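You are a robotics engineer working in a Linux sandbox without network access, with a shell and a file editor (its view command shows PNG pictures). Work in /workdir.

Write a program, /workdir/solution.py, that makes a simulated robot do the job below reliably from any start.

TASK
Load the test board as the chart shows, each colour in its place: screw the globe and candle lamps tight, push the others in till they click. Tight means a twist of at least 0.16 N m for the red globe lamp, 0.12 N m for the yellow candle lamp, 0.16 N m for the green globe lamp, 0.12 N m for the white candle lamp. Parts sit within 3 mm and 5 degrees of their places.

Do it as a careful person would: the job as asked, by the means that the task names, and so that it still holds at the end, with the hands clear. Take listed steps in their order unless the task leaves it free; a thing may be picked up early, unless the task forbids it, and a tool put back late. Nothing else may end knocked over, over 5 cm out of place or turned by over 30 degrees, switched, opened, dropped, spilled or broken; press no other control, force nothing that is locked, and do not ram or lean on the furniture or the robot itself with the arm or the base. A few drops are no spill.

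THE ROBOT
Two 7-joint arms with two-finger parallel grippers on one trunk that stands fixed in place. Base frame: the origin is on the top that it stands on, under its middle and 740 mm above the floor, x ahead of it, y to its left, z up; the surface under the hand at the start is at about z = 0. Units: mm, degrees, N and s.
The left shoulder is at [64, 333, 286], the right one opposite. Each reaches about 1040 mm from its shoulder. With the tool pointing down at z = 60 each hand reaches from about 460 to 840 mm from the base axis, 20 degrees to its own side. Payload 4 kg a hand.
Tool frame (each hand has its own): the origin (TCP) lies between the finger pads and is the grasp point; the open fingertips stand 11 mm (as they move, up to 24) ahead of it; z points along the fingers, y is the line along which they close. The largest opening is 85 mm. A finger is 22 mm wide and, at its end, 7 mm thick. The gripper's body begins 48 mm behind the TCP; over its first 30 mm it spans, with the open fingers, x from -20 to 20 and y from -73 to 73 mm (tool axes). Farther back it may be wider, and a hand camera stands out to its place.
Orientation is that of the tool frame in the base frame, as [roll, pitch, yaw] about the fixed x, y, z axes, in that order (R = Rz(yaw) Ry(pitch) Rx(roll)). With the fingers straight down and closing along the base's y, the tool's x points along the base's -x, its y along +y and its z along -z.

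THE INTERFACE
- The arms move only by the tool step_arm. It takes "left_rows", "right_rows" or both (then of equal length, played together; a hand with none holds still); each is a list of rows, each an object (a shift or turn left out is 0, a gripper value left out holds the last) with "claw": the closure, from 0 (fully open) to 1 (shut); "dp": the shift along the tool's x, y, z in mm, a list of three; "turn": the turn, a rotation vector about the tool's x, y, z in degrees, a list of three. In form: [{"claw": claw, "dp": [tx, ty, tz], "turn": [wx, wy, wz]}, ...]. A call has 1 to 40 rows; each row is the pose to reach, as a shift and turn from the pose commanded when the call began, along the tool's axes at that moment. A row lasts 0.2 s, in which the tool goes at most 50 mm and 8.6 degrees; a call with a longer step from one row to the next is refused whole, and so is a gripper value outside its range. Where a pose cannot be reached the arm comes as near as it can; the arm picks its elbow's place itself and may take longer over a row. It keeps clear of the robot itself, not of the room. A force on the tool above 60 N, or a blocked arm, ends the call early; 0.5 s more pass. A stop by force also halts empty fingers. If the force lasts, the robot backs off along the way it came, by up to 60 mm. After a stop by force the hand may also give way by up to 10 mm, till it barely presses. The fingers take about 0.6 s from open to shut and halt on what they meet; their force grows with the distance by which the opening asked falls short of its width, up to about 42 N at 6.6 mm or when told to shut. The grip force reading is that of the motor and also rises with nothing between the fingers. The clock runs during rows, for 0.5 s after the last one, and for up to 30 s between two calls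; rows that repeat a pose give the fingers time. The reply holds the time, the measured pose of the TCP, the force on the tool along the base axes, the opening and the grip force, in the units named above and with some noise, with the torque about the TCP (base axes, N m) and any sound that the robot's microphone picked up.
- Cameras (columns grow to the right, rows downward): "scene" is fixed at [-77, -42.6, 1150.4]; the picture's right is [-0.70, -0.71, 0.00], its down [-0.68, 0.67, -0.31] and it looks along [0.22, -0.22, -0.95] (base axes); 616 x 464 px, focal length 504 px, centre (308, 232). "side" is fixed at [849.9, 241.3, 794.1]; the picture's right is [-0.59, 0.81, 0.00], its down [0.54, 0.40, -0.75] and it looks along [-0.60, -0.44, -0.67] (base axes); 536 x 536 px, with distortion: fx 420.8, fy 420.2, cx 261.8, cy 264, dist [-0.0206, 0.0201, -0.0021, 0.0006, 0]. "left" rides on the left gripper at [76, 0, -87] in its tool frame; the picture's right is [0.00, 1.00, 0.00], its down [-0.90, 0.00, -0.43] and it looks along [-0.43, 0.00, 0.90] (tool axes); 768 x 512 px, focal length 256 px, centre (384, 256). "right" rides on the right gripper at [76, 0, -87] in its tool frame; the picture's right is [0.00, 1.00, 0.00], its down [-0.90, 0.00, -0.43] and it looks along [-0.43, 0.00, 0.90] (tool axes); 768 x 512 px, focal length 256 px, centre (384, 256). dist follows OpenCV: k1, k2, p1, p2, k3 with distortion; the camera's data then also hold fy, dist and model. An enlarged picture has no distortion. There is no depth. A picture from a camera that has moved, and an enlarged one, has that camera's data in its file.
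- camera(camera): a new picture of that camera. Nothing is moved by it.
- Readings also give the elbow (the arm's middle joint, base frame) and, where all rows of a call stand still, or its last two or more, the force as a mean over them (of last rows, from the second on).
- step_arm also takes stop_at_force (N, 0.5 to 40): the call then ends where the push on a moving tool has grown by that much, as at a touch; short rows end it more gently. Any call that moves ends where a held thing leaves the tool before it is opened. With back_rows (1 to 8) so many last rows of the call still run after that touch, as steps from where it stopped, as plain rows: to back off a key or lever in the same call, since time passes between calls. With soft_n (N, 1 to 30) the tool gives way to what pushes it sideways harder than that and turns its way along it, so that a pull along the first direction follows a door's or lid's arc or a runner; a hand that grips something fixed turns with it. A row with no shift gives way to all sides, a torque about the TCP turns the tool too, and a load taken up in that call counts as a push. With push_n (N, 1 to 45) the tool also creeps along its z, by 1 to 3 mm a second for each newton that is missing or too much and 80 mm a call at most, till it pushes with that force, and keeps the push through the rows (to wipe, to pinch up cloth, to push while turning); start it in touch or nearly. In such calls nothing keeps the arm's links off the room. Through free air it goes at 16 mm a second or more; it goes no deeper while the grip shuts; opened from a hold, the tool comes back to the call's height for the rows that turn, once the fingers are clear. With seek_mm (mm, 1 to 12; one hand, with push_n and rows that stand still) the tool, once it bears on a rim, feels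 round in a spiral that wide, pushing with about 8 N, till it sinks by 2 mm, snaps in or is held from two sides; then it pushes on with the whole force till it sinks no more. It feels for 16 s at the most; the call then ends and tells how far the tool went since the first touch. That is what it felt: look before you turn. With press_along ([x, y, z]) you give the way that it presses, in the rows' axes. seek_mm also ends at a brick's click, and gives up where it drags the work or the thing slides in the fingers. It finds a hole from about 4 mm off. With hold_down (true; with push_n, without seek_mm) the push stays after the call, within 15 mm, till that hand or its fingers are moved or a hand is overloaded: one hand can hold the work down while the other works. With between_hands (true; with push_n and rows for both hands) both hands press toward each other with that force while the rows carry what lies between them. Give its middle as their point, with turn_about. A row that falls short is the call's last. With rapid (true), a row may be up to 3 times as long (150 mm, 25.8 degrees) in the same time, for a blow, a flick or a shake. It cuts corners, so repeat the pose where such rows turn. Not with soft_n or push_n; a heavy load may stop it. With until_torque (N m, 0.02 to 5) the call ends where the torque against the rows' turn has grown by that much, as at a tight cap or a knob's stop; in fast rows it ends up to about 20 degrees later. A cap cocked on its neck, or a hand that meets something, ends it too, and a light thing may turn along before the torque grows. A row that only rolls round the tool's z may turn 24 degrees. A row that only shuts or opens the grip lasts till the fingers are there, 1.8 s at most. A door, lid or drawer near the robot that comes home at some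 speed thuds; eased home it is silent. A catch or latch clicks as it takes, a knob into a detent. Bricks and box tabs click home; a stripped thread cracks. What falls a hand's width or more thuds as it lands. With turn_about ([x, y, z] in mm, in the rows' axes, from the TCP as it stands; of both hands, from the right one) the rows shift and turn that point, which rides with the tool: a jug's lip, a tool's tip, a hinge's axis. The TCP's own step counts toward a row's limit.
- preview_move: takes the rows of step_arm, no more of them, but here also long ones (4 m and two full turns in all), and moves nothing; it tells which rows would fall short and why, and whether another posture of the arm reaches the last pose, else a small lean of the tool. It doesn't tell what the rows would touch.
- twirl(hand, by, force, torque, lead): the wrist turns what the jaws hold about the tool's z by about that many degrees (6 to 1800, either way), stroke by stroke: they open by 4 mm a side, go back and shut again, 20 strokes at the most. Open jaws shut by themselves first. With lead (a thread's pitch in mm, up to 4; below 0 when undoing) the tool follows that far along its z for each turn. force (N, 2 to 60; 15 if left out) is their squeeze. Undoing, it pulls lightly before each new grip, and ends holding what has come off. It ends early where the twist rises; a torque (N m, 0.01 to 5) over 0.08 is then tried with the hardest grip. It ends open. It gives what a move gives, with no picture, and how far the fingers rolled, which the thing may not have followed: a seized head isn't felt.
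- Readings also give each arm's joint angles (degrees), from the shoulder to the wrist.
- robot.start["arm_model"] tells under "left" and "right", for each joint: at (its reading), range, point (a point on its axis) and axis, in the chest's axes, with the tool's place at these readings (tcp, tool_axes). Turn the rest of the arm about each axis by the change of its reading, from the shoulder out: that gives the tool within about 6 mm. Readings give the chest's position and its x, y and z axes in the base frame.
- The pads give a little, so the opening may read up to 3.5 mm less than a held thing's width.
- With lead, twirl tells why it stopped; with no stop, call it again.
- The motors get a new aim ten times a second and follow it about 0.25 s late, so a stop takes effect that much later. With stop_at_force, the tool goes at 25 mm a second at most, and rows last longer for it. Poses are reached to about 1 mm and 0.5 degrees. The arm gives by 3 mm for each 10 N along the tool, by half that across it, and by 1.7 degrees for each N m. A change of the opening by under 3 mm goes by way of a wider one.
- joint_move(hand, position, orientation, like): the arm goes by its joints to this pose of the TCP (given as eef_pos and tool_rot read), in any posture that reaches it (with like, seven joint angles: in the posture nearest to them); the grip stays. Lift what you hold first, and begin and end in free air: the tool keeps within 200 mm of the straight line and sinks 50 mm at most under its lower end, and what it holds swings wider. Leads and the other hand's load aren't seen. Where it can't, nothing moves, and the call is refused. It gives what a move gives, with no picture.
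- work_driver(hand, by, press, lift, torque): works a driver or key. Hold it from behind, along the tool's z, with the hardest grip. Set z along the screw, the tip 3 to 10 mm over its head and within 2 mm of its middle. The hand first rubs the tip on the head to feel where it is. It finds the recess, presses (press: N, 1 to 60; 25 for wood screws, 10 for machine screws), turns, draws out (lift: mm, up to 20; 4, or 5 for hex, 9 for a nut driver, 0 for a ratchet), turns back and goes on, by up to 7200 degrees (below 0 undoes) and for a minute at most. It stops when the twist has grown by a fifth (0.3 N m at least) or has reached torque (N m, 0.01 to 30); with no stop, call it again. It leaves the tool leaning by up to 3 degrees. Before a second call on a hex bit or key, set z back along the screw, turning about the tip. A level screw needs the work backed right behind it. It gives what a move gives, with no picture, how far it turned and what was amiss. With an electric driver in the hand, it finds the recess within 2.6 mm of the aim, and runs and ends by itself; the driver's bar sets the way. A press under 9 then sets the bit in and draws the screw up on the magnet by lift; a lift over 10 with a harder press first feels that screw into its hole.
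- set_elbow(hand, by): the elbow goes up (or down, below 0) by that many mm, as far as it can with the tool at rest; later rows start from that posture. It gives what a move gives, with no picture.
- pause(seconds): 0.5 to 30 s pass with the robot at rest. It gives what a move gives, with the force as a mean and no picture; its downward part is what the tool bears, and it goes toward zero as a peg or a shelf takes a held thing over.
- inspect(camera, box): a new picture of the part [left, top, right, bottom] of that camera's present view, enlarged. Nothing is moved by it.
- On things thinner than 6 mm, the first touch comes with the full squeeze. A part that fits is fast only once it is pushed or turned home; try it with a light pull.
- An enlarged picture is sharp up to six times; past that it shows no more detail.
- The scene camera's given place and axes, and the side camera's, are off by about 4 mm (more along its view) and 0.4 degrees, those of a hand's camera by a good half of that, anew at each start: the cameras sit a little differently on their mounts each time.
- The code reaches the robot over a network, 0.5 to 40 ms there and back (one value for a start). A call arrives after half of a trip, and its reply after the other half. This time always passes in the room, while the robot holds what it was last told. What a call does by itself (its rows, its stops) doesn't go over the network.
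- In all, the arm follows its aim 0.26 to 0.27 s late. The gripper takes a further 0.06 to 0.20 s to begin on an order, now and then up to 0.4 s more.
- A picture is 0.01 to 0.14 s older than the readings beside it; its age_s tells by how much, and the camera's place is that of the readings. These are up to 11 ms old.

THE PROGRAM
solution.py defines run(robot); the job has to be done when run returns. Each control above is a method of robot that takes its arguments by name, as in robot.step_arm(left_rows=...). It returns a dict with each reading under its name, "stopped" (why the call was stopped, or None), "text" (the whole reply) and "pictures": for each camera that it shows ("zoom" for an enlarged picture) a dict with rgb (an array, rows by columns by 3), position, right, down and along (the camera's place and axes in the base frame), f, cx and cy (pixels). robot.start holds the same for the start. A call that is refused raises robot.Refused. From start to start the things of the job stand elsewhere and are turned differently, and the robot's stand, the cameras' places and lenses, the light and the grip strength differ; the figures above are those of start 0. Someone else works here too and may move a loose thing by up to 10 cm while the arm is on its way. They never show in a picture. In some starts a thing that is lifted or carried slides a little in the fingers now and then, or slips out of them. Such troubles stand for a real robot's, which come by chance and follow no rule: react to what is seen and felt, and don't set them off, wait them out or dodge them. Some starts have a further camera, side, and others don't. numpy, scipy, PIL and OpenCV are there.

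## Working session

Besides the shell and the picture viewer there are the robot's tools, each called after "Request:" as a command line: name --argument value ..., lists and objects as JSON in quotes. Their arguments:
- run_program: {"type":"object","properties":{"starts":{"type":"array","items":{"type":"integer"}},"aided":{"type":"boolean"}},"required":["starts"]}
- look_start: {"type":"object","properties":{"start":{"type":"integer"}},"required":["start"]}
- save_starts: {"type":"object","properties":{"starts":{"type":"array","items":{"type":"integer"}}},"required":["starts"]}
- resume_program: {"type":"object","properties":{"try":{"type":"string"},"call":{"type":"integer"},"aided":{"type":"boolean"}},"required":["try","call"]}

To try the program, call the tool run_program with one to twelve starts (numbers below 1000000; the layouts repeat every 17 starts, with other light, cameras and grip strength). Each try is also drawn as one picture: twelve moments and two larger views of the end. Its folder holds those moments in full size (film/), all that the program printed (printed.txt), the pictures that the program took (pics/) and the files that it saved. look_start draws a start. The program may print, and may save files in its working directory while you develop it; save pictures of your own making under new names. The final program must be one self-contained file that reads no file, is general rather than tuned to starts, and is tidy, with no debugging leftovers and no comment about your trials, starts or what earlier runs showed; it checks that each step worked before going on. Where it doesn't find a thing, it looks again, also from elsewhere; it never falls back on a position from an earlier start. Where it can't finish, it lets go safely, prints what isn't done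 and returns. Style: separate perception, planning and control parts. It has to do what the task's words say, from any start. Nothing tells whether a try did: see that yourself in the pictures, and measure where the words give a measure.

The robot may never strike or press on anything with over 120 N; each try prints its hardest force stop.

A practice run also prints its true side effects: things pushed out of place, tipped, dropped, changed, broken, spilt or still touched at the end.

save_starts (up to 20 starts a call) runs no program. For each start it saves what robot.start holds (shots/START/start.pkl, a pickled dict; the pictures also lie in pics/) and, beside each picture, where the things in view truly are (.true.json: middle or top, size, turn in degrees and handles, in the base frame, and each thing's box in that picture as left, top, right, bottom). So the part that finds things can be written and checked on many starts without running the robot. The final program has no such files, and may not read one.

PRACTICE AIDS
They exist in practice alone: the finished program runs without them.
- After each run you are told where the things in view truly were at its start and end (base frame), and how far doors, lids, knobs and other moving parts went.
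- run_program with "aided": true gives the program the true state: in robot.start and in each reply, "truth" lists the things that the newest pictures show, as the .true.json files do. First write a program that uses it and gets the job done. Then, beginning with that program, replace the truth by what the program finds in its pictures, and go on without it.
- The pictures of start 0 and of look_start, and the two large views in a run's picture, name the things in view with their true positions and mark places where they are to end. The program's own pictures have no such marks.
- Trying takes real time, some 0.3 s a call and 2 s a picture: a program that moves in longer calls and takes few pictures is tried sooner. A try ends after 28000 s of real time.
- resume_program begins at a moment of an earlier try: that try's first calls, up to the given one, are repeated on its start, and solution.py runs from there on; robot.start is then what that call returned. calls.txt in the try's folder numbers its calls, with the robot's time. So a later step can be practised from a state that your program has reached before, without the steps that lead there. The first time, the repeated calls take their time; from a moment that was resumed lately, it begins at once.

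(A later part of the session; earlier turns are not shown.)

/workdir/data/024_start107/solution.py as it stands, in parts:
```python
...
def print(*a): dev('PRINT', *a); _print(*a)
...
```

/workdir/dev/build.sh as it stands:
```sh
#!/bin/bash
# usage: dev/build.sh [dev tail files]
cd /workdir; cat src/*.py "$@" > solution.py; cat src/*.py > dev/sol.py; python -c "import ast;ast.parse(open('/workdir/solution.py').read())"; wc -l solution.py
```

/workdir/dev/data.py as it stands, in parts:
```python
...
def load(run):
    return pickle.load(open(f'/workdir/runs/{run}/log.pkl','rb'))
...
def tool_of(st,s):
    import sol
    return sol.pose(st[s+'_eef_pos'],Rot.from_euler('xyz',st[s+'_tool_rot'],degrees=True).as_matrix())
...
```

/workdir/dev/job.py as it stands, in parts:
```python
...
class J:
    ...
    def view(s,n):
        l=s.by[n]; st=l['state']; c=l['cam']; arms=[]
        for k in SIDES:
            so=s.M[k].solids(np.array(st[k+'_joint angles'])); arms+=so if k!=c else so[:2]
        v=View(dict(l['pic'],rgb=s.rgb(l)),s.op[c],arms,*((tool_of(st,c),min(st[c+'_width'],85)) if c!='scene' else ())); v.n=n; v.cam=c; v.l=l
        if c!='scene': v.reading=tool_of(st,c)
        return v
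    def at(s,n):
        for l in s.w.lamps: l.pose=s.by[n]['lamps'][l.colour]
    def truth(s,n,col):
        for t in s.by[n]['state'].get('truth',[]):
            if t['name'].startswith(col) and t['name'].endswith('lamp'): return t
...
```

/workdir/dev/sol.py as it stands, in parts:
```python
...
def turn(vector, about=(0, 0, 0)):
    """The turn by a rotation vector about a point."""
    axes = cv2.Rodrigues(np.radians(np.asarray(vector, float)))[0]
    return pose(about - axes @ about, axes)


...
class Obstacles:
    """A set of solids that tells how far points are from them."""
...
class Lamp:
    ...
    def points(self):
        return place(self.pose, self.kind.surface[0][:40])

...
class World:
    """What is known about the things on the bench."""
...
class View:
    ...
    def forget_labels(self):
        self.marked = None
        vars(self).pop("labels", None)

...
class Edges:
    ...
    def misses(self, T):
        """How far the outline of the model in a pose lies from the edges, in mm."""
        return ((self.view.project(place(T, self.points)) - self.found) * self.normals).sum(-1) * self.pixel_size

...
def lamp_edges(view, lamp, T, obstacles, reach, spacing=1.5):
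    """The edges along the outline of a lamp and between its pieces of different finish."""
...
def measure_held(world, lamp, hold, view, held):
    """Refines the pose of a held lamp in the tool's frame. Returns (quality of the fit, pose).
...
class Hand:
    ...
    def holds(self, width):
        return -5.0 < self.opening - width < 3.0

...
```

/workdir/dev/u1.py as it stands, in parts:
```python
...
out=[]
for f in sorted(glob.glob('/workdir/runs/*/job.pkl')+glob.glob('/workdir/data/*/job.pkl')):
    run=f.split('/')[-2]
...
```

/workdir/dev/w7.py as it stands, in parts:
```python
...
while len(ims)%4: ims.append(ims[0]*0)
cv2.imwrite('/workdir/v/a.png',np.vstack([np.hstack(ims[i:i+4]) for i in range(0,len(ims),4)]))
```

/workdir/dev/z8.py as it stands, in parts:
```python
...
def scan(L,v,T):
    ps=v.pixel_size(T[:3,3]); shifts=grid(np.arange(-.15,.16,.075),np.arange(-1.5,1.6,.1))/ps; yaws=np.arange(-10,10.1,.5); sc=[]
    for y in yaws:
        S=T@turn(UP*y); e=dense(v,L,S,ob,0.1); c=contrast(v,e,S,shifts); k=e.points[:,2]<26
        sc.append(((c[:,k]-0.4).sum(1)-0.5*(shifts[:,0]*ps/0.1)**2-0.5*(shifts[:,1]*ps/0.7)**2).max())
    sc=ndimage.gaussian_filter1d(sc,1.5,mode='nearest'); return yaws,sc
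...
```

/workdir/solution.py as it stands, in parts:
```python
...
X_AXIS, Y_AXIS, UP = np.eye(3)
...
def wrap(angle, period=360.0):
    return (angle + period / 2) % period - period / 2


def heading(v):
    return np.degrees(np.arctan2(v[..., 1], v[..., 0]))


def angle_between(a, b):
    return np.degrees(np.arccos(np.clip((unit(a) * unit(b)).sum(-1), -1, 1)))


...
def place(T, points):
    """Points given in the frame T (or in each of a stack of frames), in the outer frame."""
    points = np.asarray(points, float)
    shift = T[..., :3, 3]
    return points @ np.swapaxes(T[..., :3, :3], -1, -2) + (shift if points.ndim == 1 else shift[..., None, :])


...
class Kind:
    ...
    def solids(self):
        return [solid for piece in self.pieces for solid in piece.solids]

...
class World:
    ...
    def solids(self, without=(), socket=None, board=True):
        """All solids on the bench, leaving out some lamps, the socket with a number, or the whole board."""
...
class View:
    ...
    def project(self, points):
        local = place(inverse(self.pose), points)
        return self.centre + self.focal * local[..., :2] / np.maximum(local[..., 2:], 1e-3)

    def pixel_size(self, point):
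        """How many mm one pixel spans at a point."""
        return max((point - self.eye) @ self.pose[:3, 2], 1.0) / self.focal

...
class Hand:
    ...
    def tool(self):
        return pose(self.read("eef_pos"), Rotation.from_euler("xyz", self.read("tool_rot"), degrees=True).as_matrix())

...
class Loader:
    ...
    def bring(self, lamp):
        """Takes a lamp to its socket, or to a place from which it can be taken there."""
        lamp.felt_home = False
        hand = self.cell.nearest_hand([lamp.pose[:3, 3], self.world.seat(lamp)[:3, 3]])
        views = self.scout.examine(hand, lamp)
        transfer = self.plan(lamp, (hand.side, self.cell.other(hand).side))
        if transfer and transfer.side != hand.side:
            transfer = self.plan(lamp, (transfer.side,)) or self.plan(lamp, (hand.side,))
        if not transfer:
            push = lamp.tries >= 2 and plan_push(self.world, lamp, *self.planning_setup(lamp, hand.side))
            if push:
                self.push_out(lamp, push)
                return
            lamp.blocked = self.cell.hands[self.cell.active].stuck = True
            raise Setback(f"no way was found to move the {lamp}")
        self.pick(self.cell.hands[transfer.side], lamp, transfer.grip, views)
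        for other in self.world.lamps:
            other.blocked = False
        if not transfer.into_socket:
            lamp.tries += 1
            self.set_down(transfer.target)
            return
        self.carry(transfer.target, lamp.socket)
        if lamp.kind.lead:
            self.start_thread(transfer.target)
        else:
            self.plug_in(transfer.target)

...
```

Request:
run_program --starts '[34000,34001,34002,34003,34004,34005,34006,34007,34008,34009,34010,34011]' --aided true

```text
start 34000: the program ran to its end; ended at 675 s after 432 calls; force stops 0; side effects: none; picture: runs/039_start34000/film.png
truly, at the start (base frame, mm): blue spot lamp middle [404.0, -424.0, 24.0], turned -48.0 degrees; orange spot lamp middle [152.0, 67.0, 24.0], turned 104.0 degrees; pink capsule lamp middle [112.0, -631.0, 29.0], turned 102.0 degrees; purple capsule lamp middle [213.0, 154.0, 29.0], turned 55.0 degrees; red globe lamp middle [322.0, -505.0, 50.0], turned -112.0 degrees; yellow candle lamp middle [145.0, -47.0, 47.0], turned 106.0 degrees; green globe lamp middle [398.0, 207.0, 44.0], turned -127.0 degrees; white candle lamp middle [416.0, -313.0, 47.0], turned -49.0 degrees; black tube lamp middle [427.0, 80.0, 51.0], turned -82.0 degrees; teal tube lamp middle [486.0, -654.0, 51.0], turned 72.0 degrees; lamp carrier middle [310.0, 65.0, 13.0], turned -90.0 degrees; loading chart middle [564.0, -150.0, 133.0], turned -88.0 degrees; lamp carrier middle [331.0, -593.0, 13.0], turned -86.0 degrees; parts crate middle [620.0, -710.0, 45.0], turned -92.0 degrees
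truly, at the end (base frame, mm): blue spot lamp middle [404.0, -424.0, 24.0], turned -48.0 degrees; orange spot lamp middle [152.0, 67.0, 24.0], turned 104.0 degrees; pink capsule lamp middle [249.0, -160.0, 57.0], turned -95.0 degrees; purple capsule lamp middle [249.0, -280.0, 57.0], turned 90.0 degrees; red globe lamp middle [322.0, -505.0, 50.0], turned -112.0 degrees; yellow candle lamp middle [145.0, -47.0, 47.0], turned 106.0 degrees; green globe lamp middle [398.0, 207.0, 44.0], turned -127.0 degrees; white candle lamp middle [416.0, -313.0, 47.0], turned -49.0 degrees; black tube lamp middle [427.0, 80.0, 51.0], turned -82.0 degrees; teal tube lamp middle [486.0, -654.0, 51.0], turned 72.0 degrees
Setback: the purple capsule lamp did not click in.
Setback: the arm fell short of a pose.
Setback: the purple capsule lamp did not click in.
Setback: the purple capsule lamp is no longer where it was.
Not done: red globe lamp, green globe lamp, yellow candle lamp, white candle lamp, blue spot lamp, orange spot lamp, black tube lamp, teal tube lamp.

start 34001: the program ran to its end; ended at 639 s after 393 calls; force stops 0; side effects: none; picture: runs/039_start34001/film.png
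truly, at the start (base frame, mm): blue spot lamp middle [359.0, -641.0, 24.0], turned 173.0 degrees; orange spot lamp middle [378.0, -65.0, 24.0], turned -115.0 degrees; pink capsule lamp middle [294.0, -343.0, 27.0], turned -108.0 degrees; purple capsule lamp middle [120.0, 17.0, 29.0], turned 95.0 degrees; red globe lamp middle [415.0, -315.0, 44.0], turned 7.0 degrees; yellow candle lamp middle [532.0, 244.0, 47.0], turned 15.0 degrees; green globe lamp middle [85.0, 169.0, 44.0], turned -37.0 degrees; white candle lamp middle [140.0, -419.0, 47.0], turned 80.0 degrees; black tube lamp middle [420.0, 58.0, 51.0], turned -20.0 degrees; teal tube lamp middle [407.0, -203.0, 51.0], turned 47.0 degrees; loading chart middle [573.0, -138.0, 133.0], turned -94.0 degrees; parts crate middle [620.0, -610.0, 45.0], turned -92.0 degrees; lamp carrier middle [329.0, -455.0, 13.0], turned -89.0 degrees; lamp carrier middle [310.0, 165.0, 13.0], turned -90.0 degrees
truly, at the end (base frame, mm): blue spot lamp middle [359.0, -641.0, 24.0], turned 173.0 degrees; orange spot lamp middle [378.0, -65.0, 24.0], turned -115.0 degrees; pink capsule lamp middle [249.0, -60.0, 57.0], turned -87.0 degrees; purple capsule lamp middle [249.0, -180.0, 57.0], turned -88.0 degrees; red globe lamp middle [415.0, -315.0, 44.0], turned 7.0 degrees; yellow candle lamp middle [532.0, 244.0, 47.0], turned 15.0 degrees; green globe lamp middle [85.0, 169.0, 44.0], turned -37.0 degrees; white candle lamp middle [140.0, -419.0, 47.0], turned 80.0 degrees; black tube lamp middle [420.0, 58.0, 51.0], turned -20.0 degrees; teal tube lamp middle [407.0, -203.0, 51.0], turned 47.0 degrees
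Setback: the purple capsule lamp did not click in.
Setback: the purple capsule lamp did not click in.
Setback: the purple capsule lamp did not click in.
Setback: the purple capsule lamp is no longer where it was.
Setback: the purple capsule lamp did not click in.
Not done: red globe lamp, green globe lamp, yellow candle lamp, white candle lamp, blue spot lamp, orange spot lamp, black tube lamp, teal tube lamp.

start 34002: the program ran to its end; ended at 342 s after 246 calls; force stops 0; side effects: none; picture: runs/039_start34002/film.png
truly, at the start (base frame, mm): blue spot lamp middle [479.0, -321.0, 24.0], turned 173.0 degrees; orange spot lamp middle [382.0, 23.0, 24.0], turned -93.0 degrees; pink capsule lamp middle [144.0, -188.0, 29.0], turned 77.0 degrees; purple capsule lamp middle [419.0, -68.0, 29.0], turned 49.0 degrees; red globe lamp middle [319.0, -446.0, 50.0], turned 96.0 degrees; yellow candle lamp middle [201.0, 166.0, 47.0], turned -168.0 degrees; green globe lamp middle [547.0, 221.0, 44.0], turned -16.0 degrees; black tube lamp middle [83.0, 99.0, 51.0], turned -27.0 degrees; teal tube lamp middle [130.0, -274.0, 51.0], turned -73.0 degrees; loading chart middle [559.0, -64.0, 133.0], turned -90.0 degrees; lamp carrier middle [314.0, -365.0, 13.0], turned -90.0 degrees; parts crate middle [620.0, -510.0, 45.0], turned -92.0 degrees
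truly, at the end (base frame, mm): blue spot lamp middle [479.0, -321.0, 24.0], turned 173.0 degrees; orange spot lamp middle [382.0, 23.0, 24.0], turned -93.0 degrees; pink capsule lamp middle [249.0, 40.0, 57.0], turned 86.0 degrees; purple capsule lamp middle [249.0, -80.0, 57.0], turned -94.0 degrees; red globe lamp middle [319.0, -446.0, 50.0], turned 96.0 degrees; yellow candle lamp middle [201.0, 166.0, 47.0], turned -168.0 degrees; green globe lamp middle [547.0, 221.0, 44.0], turned -16.0 degrees; white candle lamp middle [98.0, -417.0, 47.0], turned 15.0 degrees; black tube lamp middle [83.0, 99.0, 51.0], turned -27.0 degrees; teal tube lamp middle [130.0, -274.0, 51.0], turned -73.0 degrees
Setback: the purple capsule lamp did not click in.
Setback: the purple capsule lamp is no longer where it was.
Not done: red globe lamp, green globe lamp, yellow candle lamp, white candle lamp, blue spot lamp, orange spot lamp, black tube lamp, teal tube lamp.

start 34003: the program ran to its end; ended at 884 s after 521 calls; force stops 0; side effects: none; picture: runs/039_start34003/film.png
truly, at the start (base frame, mm): blue spot lamp middle [379.0, -273.0, 24.0], turned 33.0 degrees; orange spot lamp middle [117.0, 431.0, 24.0], turned -100.0 degrees; pink capsule lamp middle [47.0, -165.0, 29.0], turned -159.0 degrees; purple capsule lamp middle [195.0, 421.0, 29.0], turned -162.0 degrees; red globe lamp middle [157.0, -92.0, 44.0], turned -92.0 degrees; yellow candle lamp middle [171.0, 518.0, 47.0], turned -105.0 degrees; green globe lamp middle [271.0, 442.0, 22.0], turned 148.0 degrees; white candle lamp middle [143.0, -239.0, 47.0], turned -97.0 degrees; black tube lamp middle [426.0, 208.0, 51.0], turned 14.0 degrees; teal tube lamp middle [429.0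, -115.0, 51.0], turned 117.0 degrees; loading chart middle [575.0, 120.0, 133.0], turned -94.0 degrees; lamp carrier middle [310.0, -115.0, 13.0], turned -90.0 degrees; parts crate middle [620.0, -260.0, 45.0], turned -92.0 degrees; lamp carrier middle [338.0, 541.0, 13.0], turned -101.0 degrees
truly, at the end (base frame, mm): blue spot lamp middle [379.0, -273.0, 24.0], turned 33.0 degrees; orange spot lamp middle [117.0, 431.0, 24.0], turned -100.0 degrees; pink capsule lamp middle [249.0, 290.0, 57.0], turned -95.0 degrees; purple capsule lamp middle [249.0, 170.0, 57.0], turned -91.0 degrees; red globe lamp middle [157.0, -92.0, 44.0], turned -92.0 degrees; yellow candle lamp middle [171.0, 518.0, 47.0], turned -105.0 degrees; green globe lamp middle [271.0, 442.0, 22.0], turned 148.0 degrees; white candle lamp middle [143.0, -239.0, 47.0], turned -97.0 degrees; black tube lamp middle [426.0, 208.0, 51.0], turned 14.0 degrees; teal tube lamp middle [429.0, -115.0, 51.0], turned 117.0 degrees
Setback: the pink capsule lamp did not click in.
Setback: the purple capsule lamp did not click in.
Setback: the purple capsule lamp is no longer where it was.
Setback: the pink capsule lamp did not click in.
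Setback: the pink capsule lamp is no longer where it was.
Not done: red globe lamp, green globe lamp, yellow candle lamp, white candle lamp, blue spot lamp, orange spot lamp, black tube lamp, teal tube lamp.

start 34004: the program ran to its end; ended at 194 s after 137 calls; force stops 0; side effects: none; picture: runs/039_start34004/film.png
truly, at the start (base frame, mm): blue spot lamp middle [198.0, -558.0, 24.0], turned 8.0 degrees; orange spot lamp middle [251.0, 63.0, 24.0], turned 73.0 degrees; pink capsule lamp middle [228.0, -624.0, 29.0], turned 109.0 degrees; purple capsule lamp middle [439.0, 118.0, 29.0], turned -120.0 degrees; red globe lamp middle [402.0, -296.0, 44.0], turned 64.0 degrees; yellow candle lamp middle [358.0, 310.0, 47.0], turned 54.0 degrees; green globe lamp middle [80.0, 107.0, 44.0], turned -18.0 degrees; white candle lamp middle [192.0, -461.0, 18.0], turned -152.0 degrees; black tube lamp middle [417.0, -54.0, 51.0], turned -15.0 degrees; teal tube lamp middle [412.0, -405.0, 51.0], turned -161.0 degrees; loading chart middle [580.0, -208.0, 133.0], turned -99.0 degrees; lamp carrier middle [310.0, 165.0, 13.0], turned -90.0 degrees; lamp carrier middle [310.0, -465.0, 13.0], turned -90.0 degrees
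truly, at the end (base frame, mm): blue spot lamp middle [198.0, -558.0, 24.0], turned 8.0 degrees; orange spot lamp middle [251.0, 63.0, 24.0], turned 73.0 degrees; pink capsule lamp middle [249.0, -60.0, 57.0], turned -86.0 degrees; purple capsule lamp middle [249.0, -180.0, 57.0], turned -85.0 degrees; red globe lamp middle [402.0, -296.0, 44.0], turned 64.0 degrees; yellow candle lamp middle [358.0, 310.0, 47.0], turned 54.0 degrees; green globe lamp middle [80.0, 107.0, 44.0], turned -18.0 degrees; white candle lamp middle [192.0, -461.0, 18.0], turned -152.0 degrees; black tube lamp middle [417.0, -54.0, 51.0], turned -15.0 degrees; teal tube lamp middle [412.0, -405.0, 51.0], turned -161.0 degrees
Not done: red globe lamp, green globe lamp, yellow candle lamp, white candle lamp, blue spot lamp, orange spot lamp, black tube lamp, teal tube lamp.

start 34005: the program ran to its end; ended at 554 s after 344 calls; force stops 0; side effects: none; picture: runs/039_start34005/film.png
truly, at the start (base frame, mm): blue spot lamp middle [464.0, -218.0, 24.0], turned 136.0 degrees; orange spot lamp middle [234.0, 437.0, 30.0], turned 0.0 degrees; pink capsule lamp middle [212.0, -97.0, 35.0], turned 29.0 degrees; purple capsule lamp middle [386.0, 217.0, 29.0], turned -169.0 degrees; red globe lamp middle [381.0, -108.0, 44.0], turned -29.0 degrees; yellow candle lamp middle [189.0, 285.0, 47.0], turned -131.0 degrees; green globe lamp middle [423.0, 555.0, 44.0], turned -45.0 degrees; white candle lamp middle [188.0, 74.0, 47.0], turned 35.0 degrees; black tube lamp middle [428.0, 284.0, 8.0], turned -160.0 degrees; teal tube lamp middle [457.0, -131.0, 51.0], turned 81.0 degrees; loading chart middle [573.0, 199.0, 133.0], turned -73.0 degrees; lamp carrier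 middle [271.0, 522.0, 13.0], turned -71.0 degrees; lamp carrier middle [189.0, -129.0, 13.0], turned -73.0 degrees; parts crate middle [620.0, -260.0, 45.0], turned -92.0 degrees
truly, at the end (base frame, mm): blue spot lamp middle [464.0, -218.0, 24.0], turned 136.0 degrees; orange spot lamp middle [234.0, 437.0, 30.0], turned 0.0 degrees; pink capsule lamp middle [249.0, 290.0, 57.0], turned 90.0 degrees; purple capsule lamp middle [249.0, 170.0, 57.0], turned -85.0 degrees; red globe lamp middle [381.0, -108.0, 44.0], turned -29.0 degrees; yellow candle lamp middle [189.0, 285.0, 47.0], turned -131.0 degrees; green globe lamp middle [423.0, 555.0, 44.0], turned -45.0 degrees; white candle lamp middle [188.0, 74.0, 47.0], turned 35.0 degrees; black tube lamp middle [428.0, 284.0, 8.0], turned -160.0 degrees; teal tube lamp middle [457.0, -131.0, 51.0], turned 81.0 degrees
Setback: the purple capsule lamp did not click in.
Setback: the pink capsule lamp did not click in.
Setback: the pink capsule lamp is no longer where it was.
Not done: red globe lamp, green globe lamp, yellow candle lamp, white candle lamp, blue spot lamp, orange spot lamp, black tube lamp, teal tube lamp.

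start 34006: the program ran to its end; ended at 303 s after 190 calls; force stops 0; side effects: none; picture: runs/039_start34006/film.png
truly, at the start (base frame, mm): blue spot lamp middle [190.0, -592.0, 24.0], turned -109.0 degrees; orange spot lamp middle [498.0, 79.0, 24.0], turned -74.0 degrees; pink capsule lamp middle [480.0, -622.0, 29.0], turned 27.0 degrees; purple capsule lamp middle [179.0, -69.0, 29.0], turned 110.0 degrees; red globe lamp middle [388.0, -204.0, 44.0], turned 37.0 degrees; yellow candle lamp middle [399.0, 229.0, 47.0], turned 11.0 degrees; green globe lamp middle [138.0, 93.0, 44.0], turned -164.0 degrees; white candle lamp middle [297.0, -735.0, 47.0], turned -171.0 degrees; black tube lamp middle [84.0, 24.0, 51.0], turned 130.0 degrees; teal tube lamp middle [412.0, -274.0, 51.0], turned 12.0 degrees; lamp carrier middle [310.0, 65.0, 13.0], turned -90.0 degrees; lamp carrier middle [310.0, -565.0, 13.0], turned -90.0 degrees; parts crate middle [620.0, -710.0, 45.0], turned -92.0 degrees; loading chart middle [573.0, -244.0, 133.0], turned -86.0 degrees
truly, at the end (base frame, mm): blue spot lamp middle [190.0, -592.0, 24.0], turned -109.0 degrees; orange spot lamp middle [498.0, 79.0, 24.0], turned -74.0 degrees; pink capsule lamp middle [249.0, -160.0, 57.0], turned 95.0 degrees; purple capsule lamp middle [249.0, -280.0, 57.0], turned 86.0 degrees; red globe lamp middle [388.0, -204.0, 44.0], turned 37.0 degrees; yellow candle lamp middle [399.0, 229.0, 47.0], turned 11.0 degrees; green globe lamp middle [138.0, 93.0, 44.0], turned -164.0 degrees; white candle lamp middle [297.0, -735.0, 47.0], turned -171.0 degrees; black tube lamp middle [84.0, 24.0, 51.0], turned 130.0 degrees; teal tube lamp middle [412.0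, -274.0, 51.0], turned 12.0 degrees
Setback: the pink capsule lamp did not click in.
Not done: red globe lamp, green globe lamp, yellow candle lamp, white candle lamp, blue spot lamp, orange spot lamp, black tube lamp, teal tube lamp.

start 34007: the program ran to its end; ended at 295 s after 188 calls; force stops 0; side effects: none; picture: runs/039_start34007/film.png
truly, at the start (base frame, mm): blue spot lamp middle [169.0, -330.0, 24.0], turned 44.0 degrees; orange spot lamp middle [288.0, 451.0, 30.0], turned -158.0 degrees; pink capsule lamp middle [221.0, -223.0, 29.0], turned 41.0 degrees; purple capsule lamp middle [408.0, 165.0, 29.0], turned 20.0 degrees; red globe lamp middle [129.0, -216.0, 44.0], turned -45.0 degrees; yellow candle lamp middle [469.0, 436.0, 47.0], turned -135.0 degrees; green globe lamp middle [101.0, 167.0, 44.0], turned 76.0 degrees; white candle lamp middle [440.0, -318.0, 47.0], turned -109.0 degrees; black tube lamp middle [264.0, 294.0, 57.0], turned 146.0 degrees; teal tube lamp middle [365.0, -353.0, 57.0], turned 47.0 degrees; loading chart middle [544.0, -46.0, 133.0], turned -88.0 degrees; parts crate middle [620.0, -410.0, 45.0], turned -92.0 degrees; lamp carrier middle [310.0, -265.0, 13.0], turned -90.0 degrees; lamp carrier middle [310.0, 365.0, 13.0], turned -90.0 degrees
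truly, at the end (base frame, mm): blue spot lamp middle [169.0, -330.0, 24.0], turned 44.0 degrees; orange spot lamp middle [288.0, 451.0, 30.0], turned -158.0 degrees; pink capsule lamp middle [249.0, 140.0, 57.0], turned -95.0 degrees; purple capsule lamp middle [249.0, 20.0, 57.0], turned 85.0 degrees; red globe lamp middle [129.0, -216.0, 44.0], turned -45.0 degrees; yellow candle lamp middle [469.0, 436.0, 47.0], turned -135.0 degrees; green globe lamp middle [101.0, 167.0, 44.0], turned 76.0 degrees; white candle lamp middle [440.0, -318.0, 47.0], turned -109.0 degrees; black tube lamp middle [264.0, 294.0, 57.0], turned 146.0 degrees; teal tube lamp middle [365.0, -353.0, 57.0], turned 47.0 degrees
Setback: the pink capsule lamp did not click in.
Not done: red globe lamp, green globe lamp, yellow candle lamp, white candle lamp, blue spot lamp, orange spot lamp, black tube lamp, teal tube lamp.

start 34008: the program ran to its end; ended at 222 s after 138 calls; force stops 0; side effects: none; picture: runs/039_start34008/film.png
truly, at the start (base frame, mm): blue spot lamp middle [156.0, -110.0, 24.0], turned -33.0 degrees; pink capsule lamp middle [437.0, -235.0, 29.0], turned 158.0 degrees; purple capsule lamp middle [513.0, 641.0, 29.0], turned -92.0 degrees; red globe lamp middle [416.0, -20.0, 50.0], turned 100.0 degrees; yellow candle lamp middle [322.0, 484.0, 53.0], turned -63.0 degrees; green globe lamp middle [408.0, 388.0, 44.0], turned -169.0 degrees; white candle lamp middle [170.0, 45.0, 47.0], turned -123.0 degrees; black tube lamp middle [83.0, 611.0, 51.0], turned -44.0 degrees; teal tube lamp middle [215.0, -221.0, 51.0], turned 141.0 degrees; lamp carrier middle [350.0, -61.0, 13.0], turned -93.0 degrees; lamp carrier middle [338.0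, 558.0, 13.0], turned -92.0 degrees; loading chart middle [573.0, 247.0, 133.0], turned -92.0 degrees; parts crate middle [620.0, -210.0, 45.0], turned -92.0 degrees
truly, at the end (base frame, mm): blue spot lamp middle [156.0, -110.0, 24.0], turned -33.0 degrees; orange spot lamp middle [205.0, 535.0, 24.0], turned -2.0 degrees; pink capsule lamp middle [249.0, 340.0, 57.0], turned -95.0 degrees; purple capsule lamp middle [249.0, 220.0, 57.0], turned -85.0 degrees; red globe lamp middle [416.0, -20.0, 50.0], turned 100.0 degrees; yellow candle lamp middle [322.0, 484.0, 53.0], turned -63.0 degrees; green globe lamp middle [408.0, 388.0, 44.0], turned -169.0 degrees; white candle lamp middle [170.0, 45.0, 47.0], turned -123.0 degrees; black tube lamp middle [83.0, 611.0, 51.0], turned -44.0 degrees; teal tube lamp middle [215.0, -221.0, 51.0], turned 141.0 degrees
Not done: red globe lamp, green globe lamp, yellow candle lamp, white candle lamp, blue spot lamp, orange spot lamp, black tube lamp, teal tube lamp.

start 34009: the program ran to its end; ended at 416 s after 280 calls; force stops 0; side effects: none; picture: runs/039_start34009/film.png
truly, at the start (base frame, mm): blue spot lamp middle [216.0, -360.0, 24.0], turned 84.0 degrees; orange spot lamp middle [212.0, 65.0, 24.0], turned -67.0 degrees; pink capsule lamp middle [556.0, -326.0, 29.0], turned 42.0 degrees; purple capsule lamp middle [209.0, 315.0, 29.0], turned -5.0 degrees; red globe lamp middle [337.0, -347.0, 36.0], turned -155.0 degrees; yellow candle lamp middle [506.0, 222.0, 47.0], turned -9.0 degrees; green globe lamp middle [403.0, 90.0, 44.0], turned -109.0 degrees; white candle lamp middle [238.0, -618.0, 47.0], turned 104.0 degrees; black tube lamp middle [421.0, 289.0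, 51.0], turned 86.0 degrees; teal tube lamp middle [131.0, -510.0, 51.0], turned -143.0 degrees; parts crate middle [620.0, -610.0, 45.0], turned -92.0 degrees; loading chart middle [552.0, -45.0, 133.0], turned -90.0 degrees; lamp carrier middle [310.0, -465.0, 13.0], turned -90.0 degrees; lamp carrier middle [310.0, 165.0, 13.0], turned -90.0 degrees
truly, at the end (base frame, mm): blue spot lamp middle [216.0, -360.0, 24.0], turned 84.0 degrees; orange spot lamp middle [212.0, 65.0, 24.0], turned -67.0 degrees; pink capsule lamp middle [249.0, -60.0, 57.0], turned 95.0 degrees; purple capsule lamp middle [249.0, -180.0, 57.0], turned -90.0 degrees; red globe lamp middle [337.0, -347.0, 36.0], turned -155.0 degrees; yellow candle lamp middle [506.0, 222.0, 47.0], turned -9.0 degrees; green globe lamp middle [403.0, 90.0, 44.0], turned -109.0 degrees; white candle lamp middle [238.0, -618.0, 47.0], turned 104.0 degrees; black tube lamp middle [421.0, 289.0, 51.0], turned 86.0 degrees; teal tube lamp middle [131.0, -510.0, 51.0], turned -143.0 degrees
Setback: the purple capsule lamp did not click in.
Setback: the purple capsule lamp did not click in.
Setback: the purple capsule lamp is no longer where it was.
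Not done: red globe lamp, green globe lamp, yellow candle lamp, white candle lamp, blue spot lamp, orange spot lamp, black tube lamp, teal tube lamp.

start 34010: the program ran to its end; ended at 169 s after 126 calls; force stops 0; side effects: none; picture: runs/039_start34010/film.png
truly, at the start (base frame, mm): blue spot lamp middle [205.0, -319.0, 30.0], turned -64.0 degrees; orange spot lamp middle [179.0, 421.0, 24.0], turned 92.0 degrees; pink capsule lamp middle [437.0, -404.0, 29.0], turned -144.0 degrees; purple capsule lamp middle [67.0, 63.0, 29.0], turned 164.0 degrees; red globe lamp middle [297.0, -179.0, 50.0], turned 119.0 degrees; yellow candle lamp middle [434.0, 420.0, 47.0], turned -112.0 degrees; green globe lamp middle [72.0, 220.0, 44.0], turned -164.0 degrees; white candle lamp middle [161.0, -117.0, 47.0], turned -10.0 degrees; black tube lamp middle [427.0, 480.0, 51.0], turned 89.0 degrees; teal tube lamp middle [464.0, -221.0, 51.0], turned 36.0 degrees; loading chart middle [561.0, 113.0, 133.0], turned -80.0 degrees; parts crate middle [620.0, -410.0, 45.0], turned -92.0 degrees; lamp carrier middle [272.0, -265.0, 13.0], turned -98.0 degrees; lamp carrier middle [310.0, 365.0, 13.0], turned -90.0 degrees
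truly, at the end (base frame, mm): blue spot lamp middle [205.0, -319.0, 30.0], turned -64.0 degrees; orange spot lamp middle [179.0, 421.0, 24.0], turned 92.0 degrees; pink capsule lamp middle [249.0, 140.0, 57.0], turned -95.0 degrees; purple capsule lamp middle [249.0, 20.0, 57.0], turned -94.0 degrees; red globe lamp middle [297.0, -179.0, 50.0], turned 119.0 degrees; yellow candle lamp middle [434.0, 420.0, 47.0], turned -112.0 degrees; green globe lamp middle [72.0, 220.0, 44.0], turned -164.0 degrees; white candle lamp middle [161.0, -117.0, 47.0], turned -10.0 degrees; black tube lamp middle [427.0, 480.0, 51.0], turned 89.0 degrees; teal tube lamp middle [464.0, -221.0, 51.0], turned 36.0 degrees
Not done: red globe lamp, green globe lamp, yellow candle lamp, white candle lamp, blue spot lamp, orange spot lamp, black tube lamp, teal tube lamp.

start 34011: the program ran to its end; ended at 608 s after 322 calls; force stops 0; side effects: none; picture: runs/039_start34011/film.png
truly, at the start (base frame, mm): blue spot lamp middle [126.0, -187.0, 24.0], turned -1.0 degrees; orange spot lamp middle [309.0, 413.0, 30.0], turned 88.0 degrees; pink capsule lamp middle [407.0, 123.0, 29.0], turned -119.0 degrees; purple capsule lamp middle [420.0, 282.0, 29.0], turned -11.0 degrees; red globe lamp middle [404.0, -153.0, 44.0], turned 16.0 degrees; yellow candle lamp middle [374.0, 287.0, 47.0], turned 169.0 degrees; green globe lamp middle [344.0, 537.0, 44.0], turned -145.0 degrees; white candle lamp middle [180.0, 3.0, 47.0], turned 162.0 degrees; black tube lamp middle [423.0, 481.0, 51.0], turned -4.0 degrees; teal tube lamp middle [217.0, -155.0, 8.0], turned -178.0 degrees; loading chart middle [581.0, 77.0, 133.0], turned -100.0 degrees; lamp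 carrier middle [310.0, 415.0, 13.0], turned -90.0 degrees; lamp carrier middle [310.0, -215.0, 13.0], turned -90.0 degrees
truly, at the end (base frame, mm): blue spot lamp middle [126.0, -187.0, 24.0], turned -1.0 degrees; orange spot lamp middle [309.0, 413.0, 30.0], turned 88.0 degrees; pink capsule lamp middle [249.0, 190.0, 57.0], turned -95.0 degrees; purple capsule lamp middle [249.0, 70.0, 57.0], turned -94.0 degrees; red globe lamp middle [404.0, -153.0, 44.0], turned 16.0 degrees; yellow candle lamp middle [374.0, 287.0, 47.0], turned 169.0 degrees; green globe lamp middle [344.0, 537.0, 44.0], turned -145.0 degrees; white candle lamp middle [180.0, 3.0, 47.0], turned 162.0 degrees; black tube lamp middle [423.0, 481.0, 51.0], turned -4.0 degrees; teal tube lamp middle [217.0, -155.0, 8.0], turned -178.0 degrees
Setback: the purple capsule lamp did not click in.
Setback: the purple capsule lamp did not click in.
Setback: the pink capsule lamp did not click in.
Not done: red globe lamp, green globe lamp, yellow candle lamp, white candle lamp, blue spot lamp, orange spot lamp, black tube lamp, teal tube lamp.
```

```bash
cd /workdir && dev/build.sh && md5sum solution.py && cd dev && cat > u2.py <<'EOF'
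"cache of in-hand capsule pictures with truth"
from job import *
out=[]
for f in sorted(glob.glob('/workdir/runs/*/job.pkl')):
    run=f.split('/')[-2]
    if run.startswith('025'): continue
    j=J(run); seen=0; last=None
    for l in j.log:
        if l['key']!='zoom' or not l.get('held') or l['held'][0] not in('pink','purple') or 'file' not in l or not os.path.exists(l['file']): continue
        c,held,w=l['held']; t=j.truth(l['n'],c)
        if not t or w>20 or l['tag'].startswith('set_down'): continue
        T=tool_of(l['state'],l['cam'])@held
        if angle_between(T[:3,2],UP)>8: continue
        seen=0 if l['tag'].startswith('pick') else seen+1
        if seen>2: continue
        j.at(l['n']); v=j.view(l['n']); L=j.L[c]
        out.append(dict(run=run,n=l['n'],tag=l['tag'][:4],c=c,yaw=t['yaw'],tilt=t.get('tilt'),centre=t['centre'],held=held,view=v,solids=j.w.solids(without=[L]),off=wrap(t['yaw']-heading(T[:3,0]),180),lean=angle_between(v.tool[:3,2],-UP)))
        del v.l
print(len(out)); pickle.dump(out,open('/workdir/v/held2.pkl','wb'))
ims=[]
for o in [o for o in out if o['tag']=='plug' and o['run'].startswith('039')][::3][:32]:
    v=o['view']; T=v.tool@o['held']; px=v.project(place(T,UP*9)); k=190/(26/v.pixel_size(T[:3,3])); M=np.array([[k,0,95-k*px[0]],[0,k,95-k*px[1]]]); a=cv2.warpAffine(v.rgb,M,(190,190),flags=cv2.INTER_CUBIC)
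    cv2.putText(a,'%.0f L%.0f'%(o['off'],o['lean']),(2,14),0,0.5,(255,255,0),1); ims.append(a)
while len(ims)%8: ims.append(ims[0]*0)
cv2.imwrite('/workdir/v/a.png',np.vstack([np.hstack(ims[i:i+8]) for i in range(0,len(ims),8)])[:,:,::-1])
EOF
python u2.py
```

```text
2682 solution.py
e4c897b0d149d5d076b5cef442a4d4eb  solution.py
128
```

View /workdir/v/a.png

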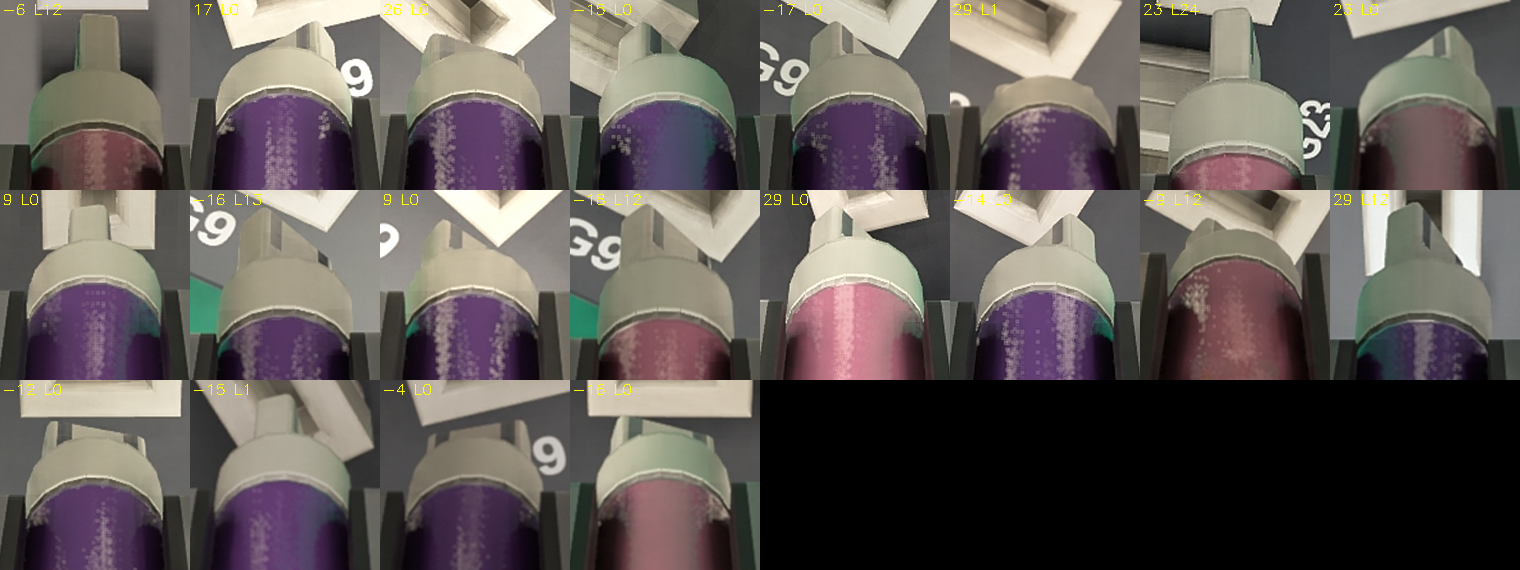

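```bash
cd /workdir/dev && cat > u3.py <<'EOF'
"prefit: outline fits for the cache"
from job import *
import time
C=pickle.load(open('/workdir/v/held2.pkl','rb'))
class W:
    def __init__(s,so): s.so=so
    def solids(s,without=()): return s.so
LL={l.colour:l for l in World([]).lamps}
for o in C:
    L=LL[o['c']]; t=time.time()
    q,h=measure_held(W(o['solids']),L,L.kind.holds[0],o['view'],o['held']); o['q'],o['S']=q,o['view'].tool@h
    o['err0']=wrap(o['yaw']-heading(o['S'][:3,0]),180); o['view'].forget_labels()
pickle.dump(C,open('/workdir/v/held3.pkl','wb'))
for tag in('pick','plug'):
    e=np.abs([o['err0'] for o in C if o['tag']==tag]); print(tag,len(e),np.percentile(e,[25,50,75,90]),np.percentile([o['q'] for o in C if o['tag']==tag],[5,25,50])*100)
print(time.time()-t)
EOF
time python u3.py; sed -n '/^def suits/,/^def /p' ../src/*.py | head -40
```

```text
pick 53 [ 1.   8.4 17.6 26.2] [42.7 54.2 62.3]
plug 75 [ 4.5 15.2 22.3 27.3] [38.8 50.2 57.3]
0.5187838077545166
def suits(finish, colour):
    """How well each label suits a piece of a lamp. Glossy lamps blend their colour with that of the mat."""
    if finish == "own" and colour in HUES:
        low, high = sorted((HUES[colour][0], MAT_HUE))
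        table = {name: 0.3 for name, hues in HUES.items() if low < hues[0] < high and colour != "pink"}
        table.update({"white": 0.1, "grey": 0, "known": -0.5, colour: 1})
    else:
        table = {colour: 0.1, "known": -0.1, **NEUTRALS[colour if finish == "own" else finish]}
    return weights(-0.2, **{"mat": -1, **table, **({TWIN[colour]: -0.6} if finish == "own" else {})})


def mark_known(view, world):
real	0m30.652s
user	0m29.562s
sys	0m0.646s
```

```bash
cd /workdir/dev && cat > u4.py <<'EOF'
from job import *
import time
C=pickle.load(open('/workdir/v/held3.pkl','rb'))
LL={l.colour:l for l in World([]).lamps}
Y=np.arange(-45,45.1,3); R=[]
t=time.time()
for o in C:
    L=LL[o['c']]; v=o['view']; ob=Obstacles(o['solids']); r=[]
    for y in Y:
        T=o['S']@turn(UP*y); e=lamp_edges(v,L,T,ob,0.8,spacing=0.4)
        m=e.points[:,2]<L.kind.plug_top if e else None
        r.append((e.misses(T)[m],e.strength[m]) if e else (np.zeros(0),np.zeros(0)))
    R.append(r); v.forget_labels()
print((time.time()-t)/len(C))
pickle.dump((Y,R,[(o['tag'],o['err0'],o['run'],o['n'],o['lean']) for o in C]),open('/workdir/v/scan.pkl','wb'))
EOF
cat > u5.py <<'EOF'
import pickle,numpy as np
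from scipy import ndimage
np.set_printoptions(precision=1,suppress=True,linewidth=200)
Y,R,M=pickle.load(open('/workdir/v/scan.pkl','rb')); tr=np.array([m[1] for m in M]); tag=np.array([m[0] for m in M])
for tol in(0.25,0.4,0.55):
  for base in(0.0,0.15,0.3):
    for sm in (1.0,):
        est=[]
        for r in R:
            s=ndimage.gaussian_filter1d([(w*np.exp(-(m/tol)**2)-base).sum() for m,w in r],sm,mode='nearest'); i=s.argmax(); est.append(Y[i])
        e=np.abs(np.array(est)-tr)
        print(tol,base,sm,*[(t,np.percentile(e[tag==t],[50,75,90,95]),(e[tag==t]>5).sum()) for t in('pick','plug')])
EOF
python u4.py && python u5.py
```

```text
0.10695724003016949
0.25 0.0 1.0 ('pick', array([2.3, 3.4, 5.8, 8. ]), np.int64(7)) ('plug', array([ 2.9,  8.2, 18.1, 25.3]), np.int64(29))
0.25 0.15 1.0 ('pick', array([2.3, 3.8, 6.5, 8.3]), np.int64(9)) ('plug', array([ 2.9,  8.1, 18.1, 26.2]), np.int64(27))
0.25 0.3 1.0 ('pick', array([2.3, 3.8, 6.5, 9.9]), np.int64(9)) ('plug', array([ 2.8,  7.4, 13.7, 24.3]), np.int64(24))
0.4 0.0 1.0 ('pick', array([2.3, 3.8, 5.1, 6.3]), np.int64(6)) ('plug', array([ 2.3,  8.1, 17.4, 23.6]), np.int64(28))
0.4 0.15 1.0 ('pick', array([2.3, 3.8, 5.1, 6.3]), np.int64(6)) ('plug', array([ 2.1,  7.4, 16.4, 23.6]), np.int64(25))
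0.4 0.3 1.0 ('pick', array([1.9, 3.8, 5.1, 6.2]), np.int64(6)) ('plug', array([ 2.3,  6. , 15. , 24.5]), np.int64(24))
0.55 0.0 1.0 ('pick', array([ 2.4,  3.8,  8.6, 18.9]), np.int64(9)) ('plug', array([ 2.9,  8. , 17.4, 21.1]), np.int64(28))
0.55 0.15 1.0 ('pick', array([ 2.3,  3.8,  5.9, 11.3]), np.int64(7)) ('plug', array([ 2.3,  8. , 17.4, 23.6]), np.int64(28))
0.55 0.3 1.0 ('pick', array([2.3, 3.8, 5.3, 6.3]), np.int64(7)) ('plug', array([ 2.2,  7.9, 16.7, 24.5]), np.int64(25))
```

```bash
cd /workdir/dev && cat > u6.py <<'EOF'
from job import *
C=pickle.load(open('/workdir/v/held3.pkl','rb')); Y,R,M=pickle.load(open('/workdir/v/scan.pkl','rb'))
LL={l.colour:l for l in World([]).lamps}; ims=[]
for o,r in zip(C,R):
    s=ndimage.gaussian_filter1d([(w*np.exp(-(m/0.4)**2)-0.3).sum() for m,w in r],1.0,mode='nearest'); est=Y[s.argmax()]
    if abs(est-o['err0'])<6.5 or len(ims)>=24: continue
    v=o['view']; L=LL[o['c']]; T=o['S']@turn(UP*o['err0']); px=v.project(place(T,UP*9)); k=250/(24/v.pixel_size(T[:3,3])); M=np.array([[k,0,125-k*px[0]],[0,k,125-k*px[1]]]); a=cv2.warpAffine(v.rgb,M,(250,250),flags=cv2.INTER_CUBIC)
    e=lamp_edges(v,L,T,Obstacles(o['solids']),0.8,0.4)
    for p,w,q in zip(e.found,e.strength,v.project(place(T,e.points))):
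        cv2.circle(a,tuple(map(int,(q-px)*k+125)),1,(255,0,255),-1); cv2.circle(a,tuple(map(int,(p-px)*k+125)),1,(255,255,0) if w>.3 else (255,0,0),-1)
    cv2.putText(a,'%.0f est %.0f L%.0f t%.0f/%s'%(o['err0'],est,o['lean'],angle_between(T[:3,2],UP),o['tilt']),(2,244),0,0.5,(255,255,0),1); ims.append(a)
while len(ims)%6: ims.append(ims[0]*0)
cv2.imwrite('/workdir/v/a.png',np.vstack([np.hstack(ims[i:i+6]) for i in range(0,len(ims),6)])[:,:,::-1])
EOF
python u6.py; for f in ../runs/039_*/dev.txt; do grep -E "OFF|  enter |stands_there p|did not click" $f | sed -E 's/.*OFF (\w+) (\S+)/\n\1 off \2/; s/.*enter (\S+) off.*/e\1/; s/.*stands_there.*dyaw (\S+).*/END \1/; s/.*did not click.*/FAIL/' | tr '\n' ' ' | sed 's/ \(pink\|purple\)/\n\1/g'; done | cut -c1-120
```

```text
pink off 3.9 e11.5 END 4.9 
purple off 26.7 e12.8 e12.5 e13.0 e12.5 FAIL 
purple off -20.6 e11.3 e10.9 e8.8 e10.3 
purple off -25.4 e12.3 e12.5 e12.3 e12.1 FAIL e0.5 END -0.1 e11.2 END -3.0 
purple off 17.2 e11.3 e11.2 e11.3 e11.1 FAIL 
purple off -27.6 e13.0 e13.0 e12.9 e12.8 FAIL 
purple off 20.0 e12.8 e12.7 e12.9 e12.3 FAIL e11.4 e11.3 e12.9 e12.7 FAIL e0.5 END -2.0 
purple off -29.8 e13.0 e8.5 e13.2 e-1.1 FAIL e0.7 END 4.0 
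pink off 4.1 e11.4 END 4.0 
pink off -17.3 e13.5 e13.2 e13.2 e13.1 FAIL 
purple off -17.9 e12.6 e12.5 e12.4 e12.7 FAIL 
pink off -21.7 e12.2 e12.0 e11.6 e5.6 FAIL e10.7 END 5.0 e1.1 END 1.0 
pink off -5.6 e0.7 END -3.9 
purple off -5.5 e10.8 e10.8 END -4.9 
purple off 16.7 e12.1 e12.0 e11.2 e11.3 FAIL 
pink off -23.4 e12.3 e12.1 e11.8 e18.1 FAIL e11.0 END -0.0 
purple off -9.9 e9.7 e9.5 END -5.0 
pink off 18.5 e12.7 e12.6 e12.6 e12.6 FAIL 
pink off -14.3 e11.9 END -5.0 
purple off 4.8 e0.0 END 4.0 
pink off -27.7 e13.9 e13.6 e13.6 e13.4 FAIL 
pink off 21.0 e12.7 END 5.0 
purple off 13.9 e11.9 END 5.0 
purple off -10.7 e11.6 e11.6 e11.8 END -5.0 
pink off 9.6 e8.9 END 5.0 
pink off -5.7 e11.3 END -5.0 
purple off -28.7 e13.1 e13.2 e13.1 e12.9 FAIL 
purple off -9.7 e11.7 e11.6 e11.3 e11.0 FAIL e11.1 END -0.0 
purple off 11.6 e12.0 END 4.0 
pink off 3.6 e9.9 END 5.0 
purple off 15.6 e12.1 e12.3 e12.3 e12.0 FAIL 
purple off -26.0 e13.3 e13.0 e13.0 e13.0 FAIL 
purple off 4.8 e10.7 END 4.0 
pink off -17.3 e11.7 e-0.8 e5.3 e11.1 FAIL 
pink off 17.3 e12.2 e12.6 e12.2 e9.5 END 5.0 
```

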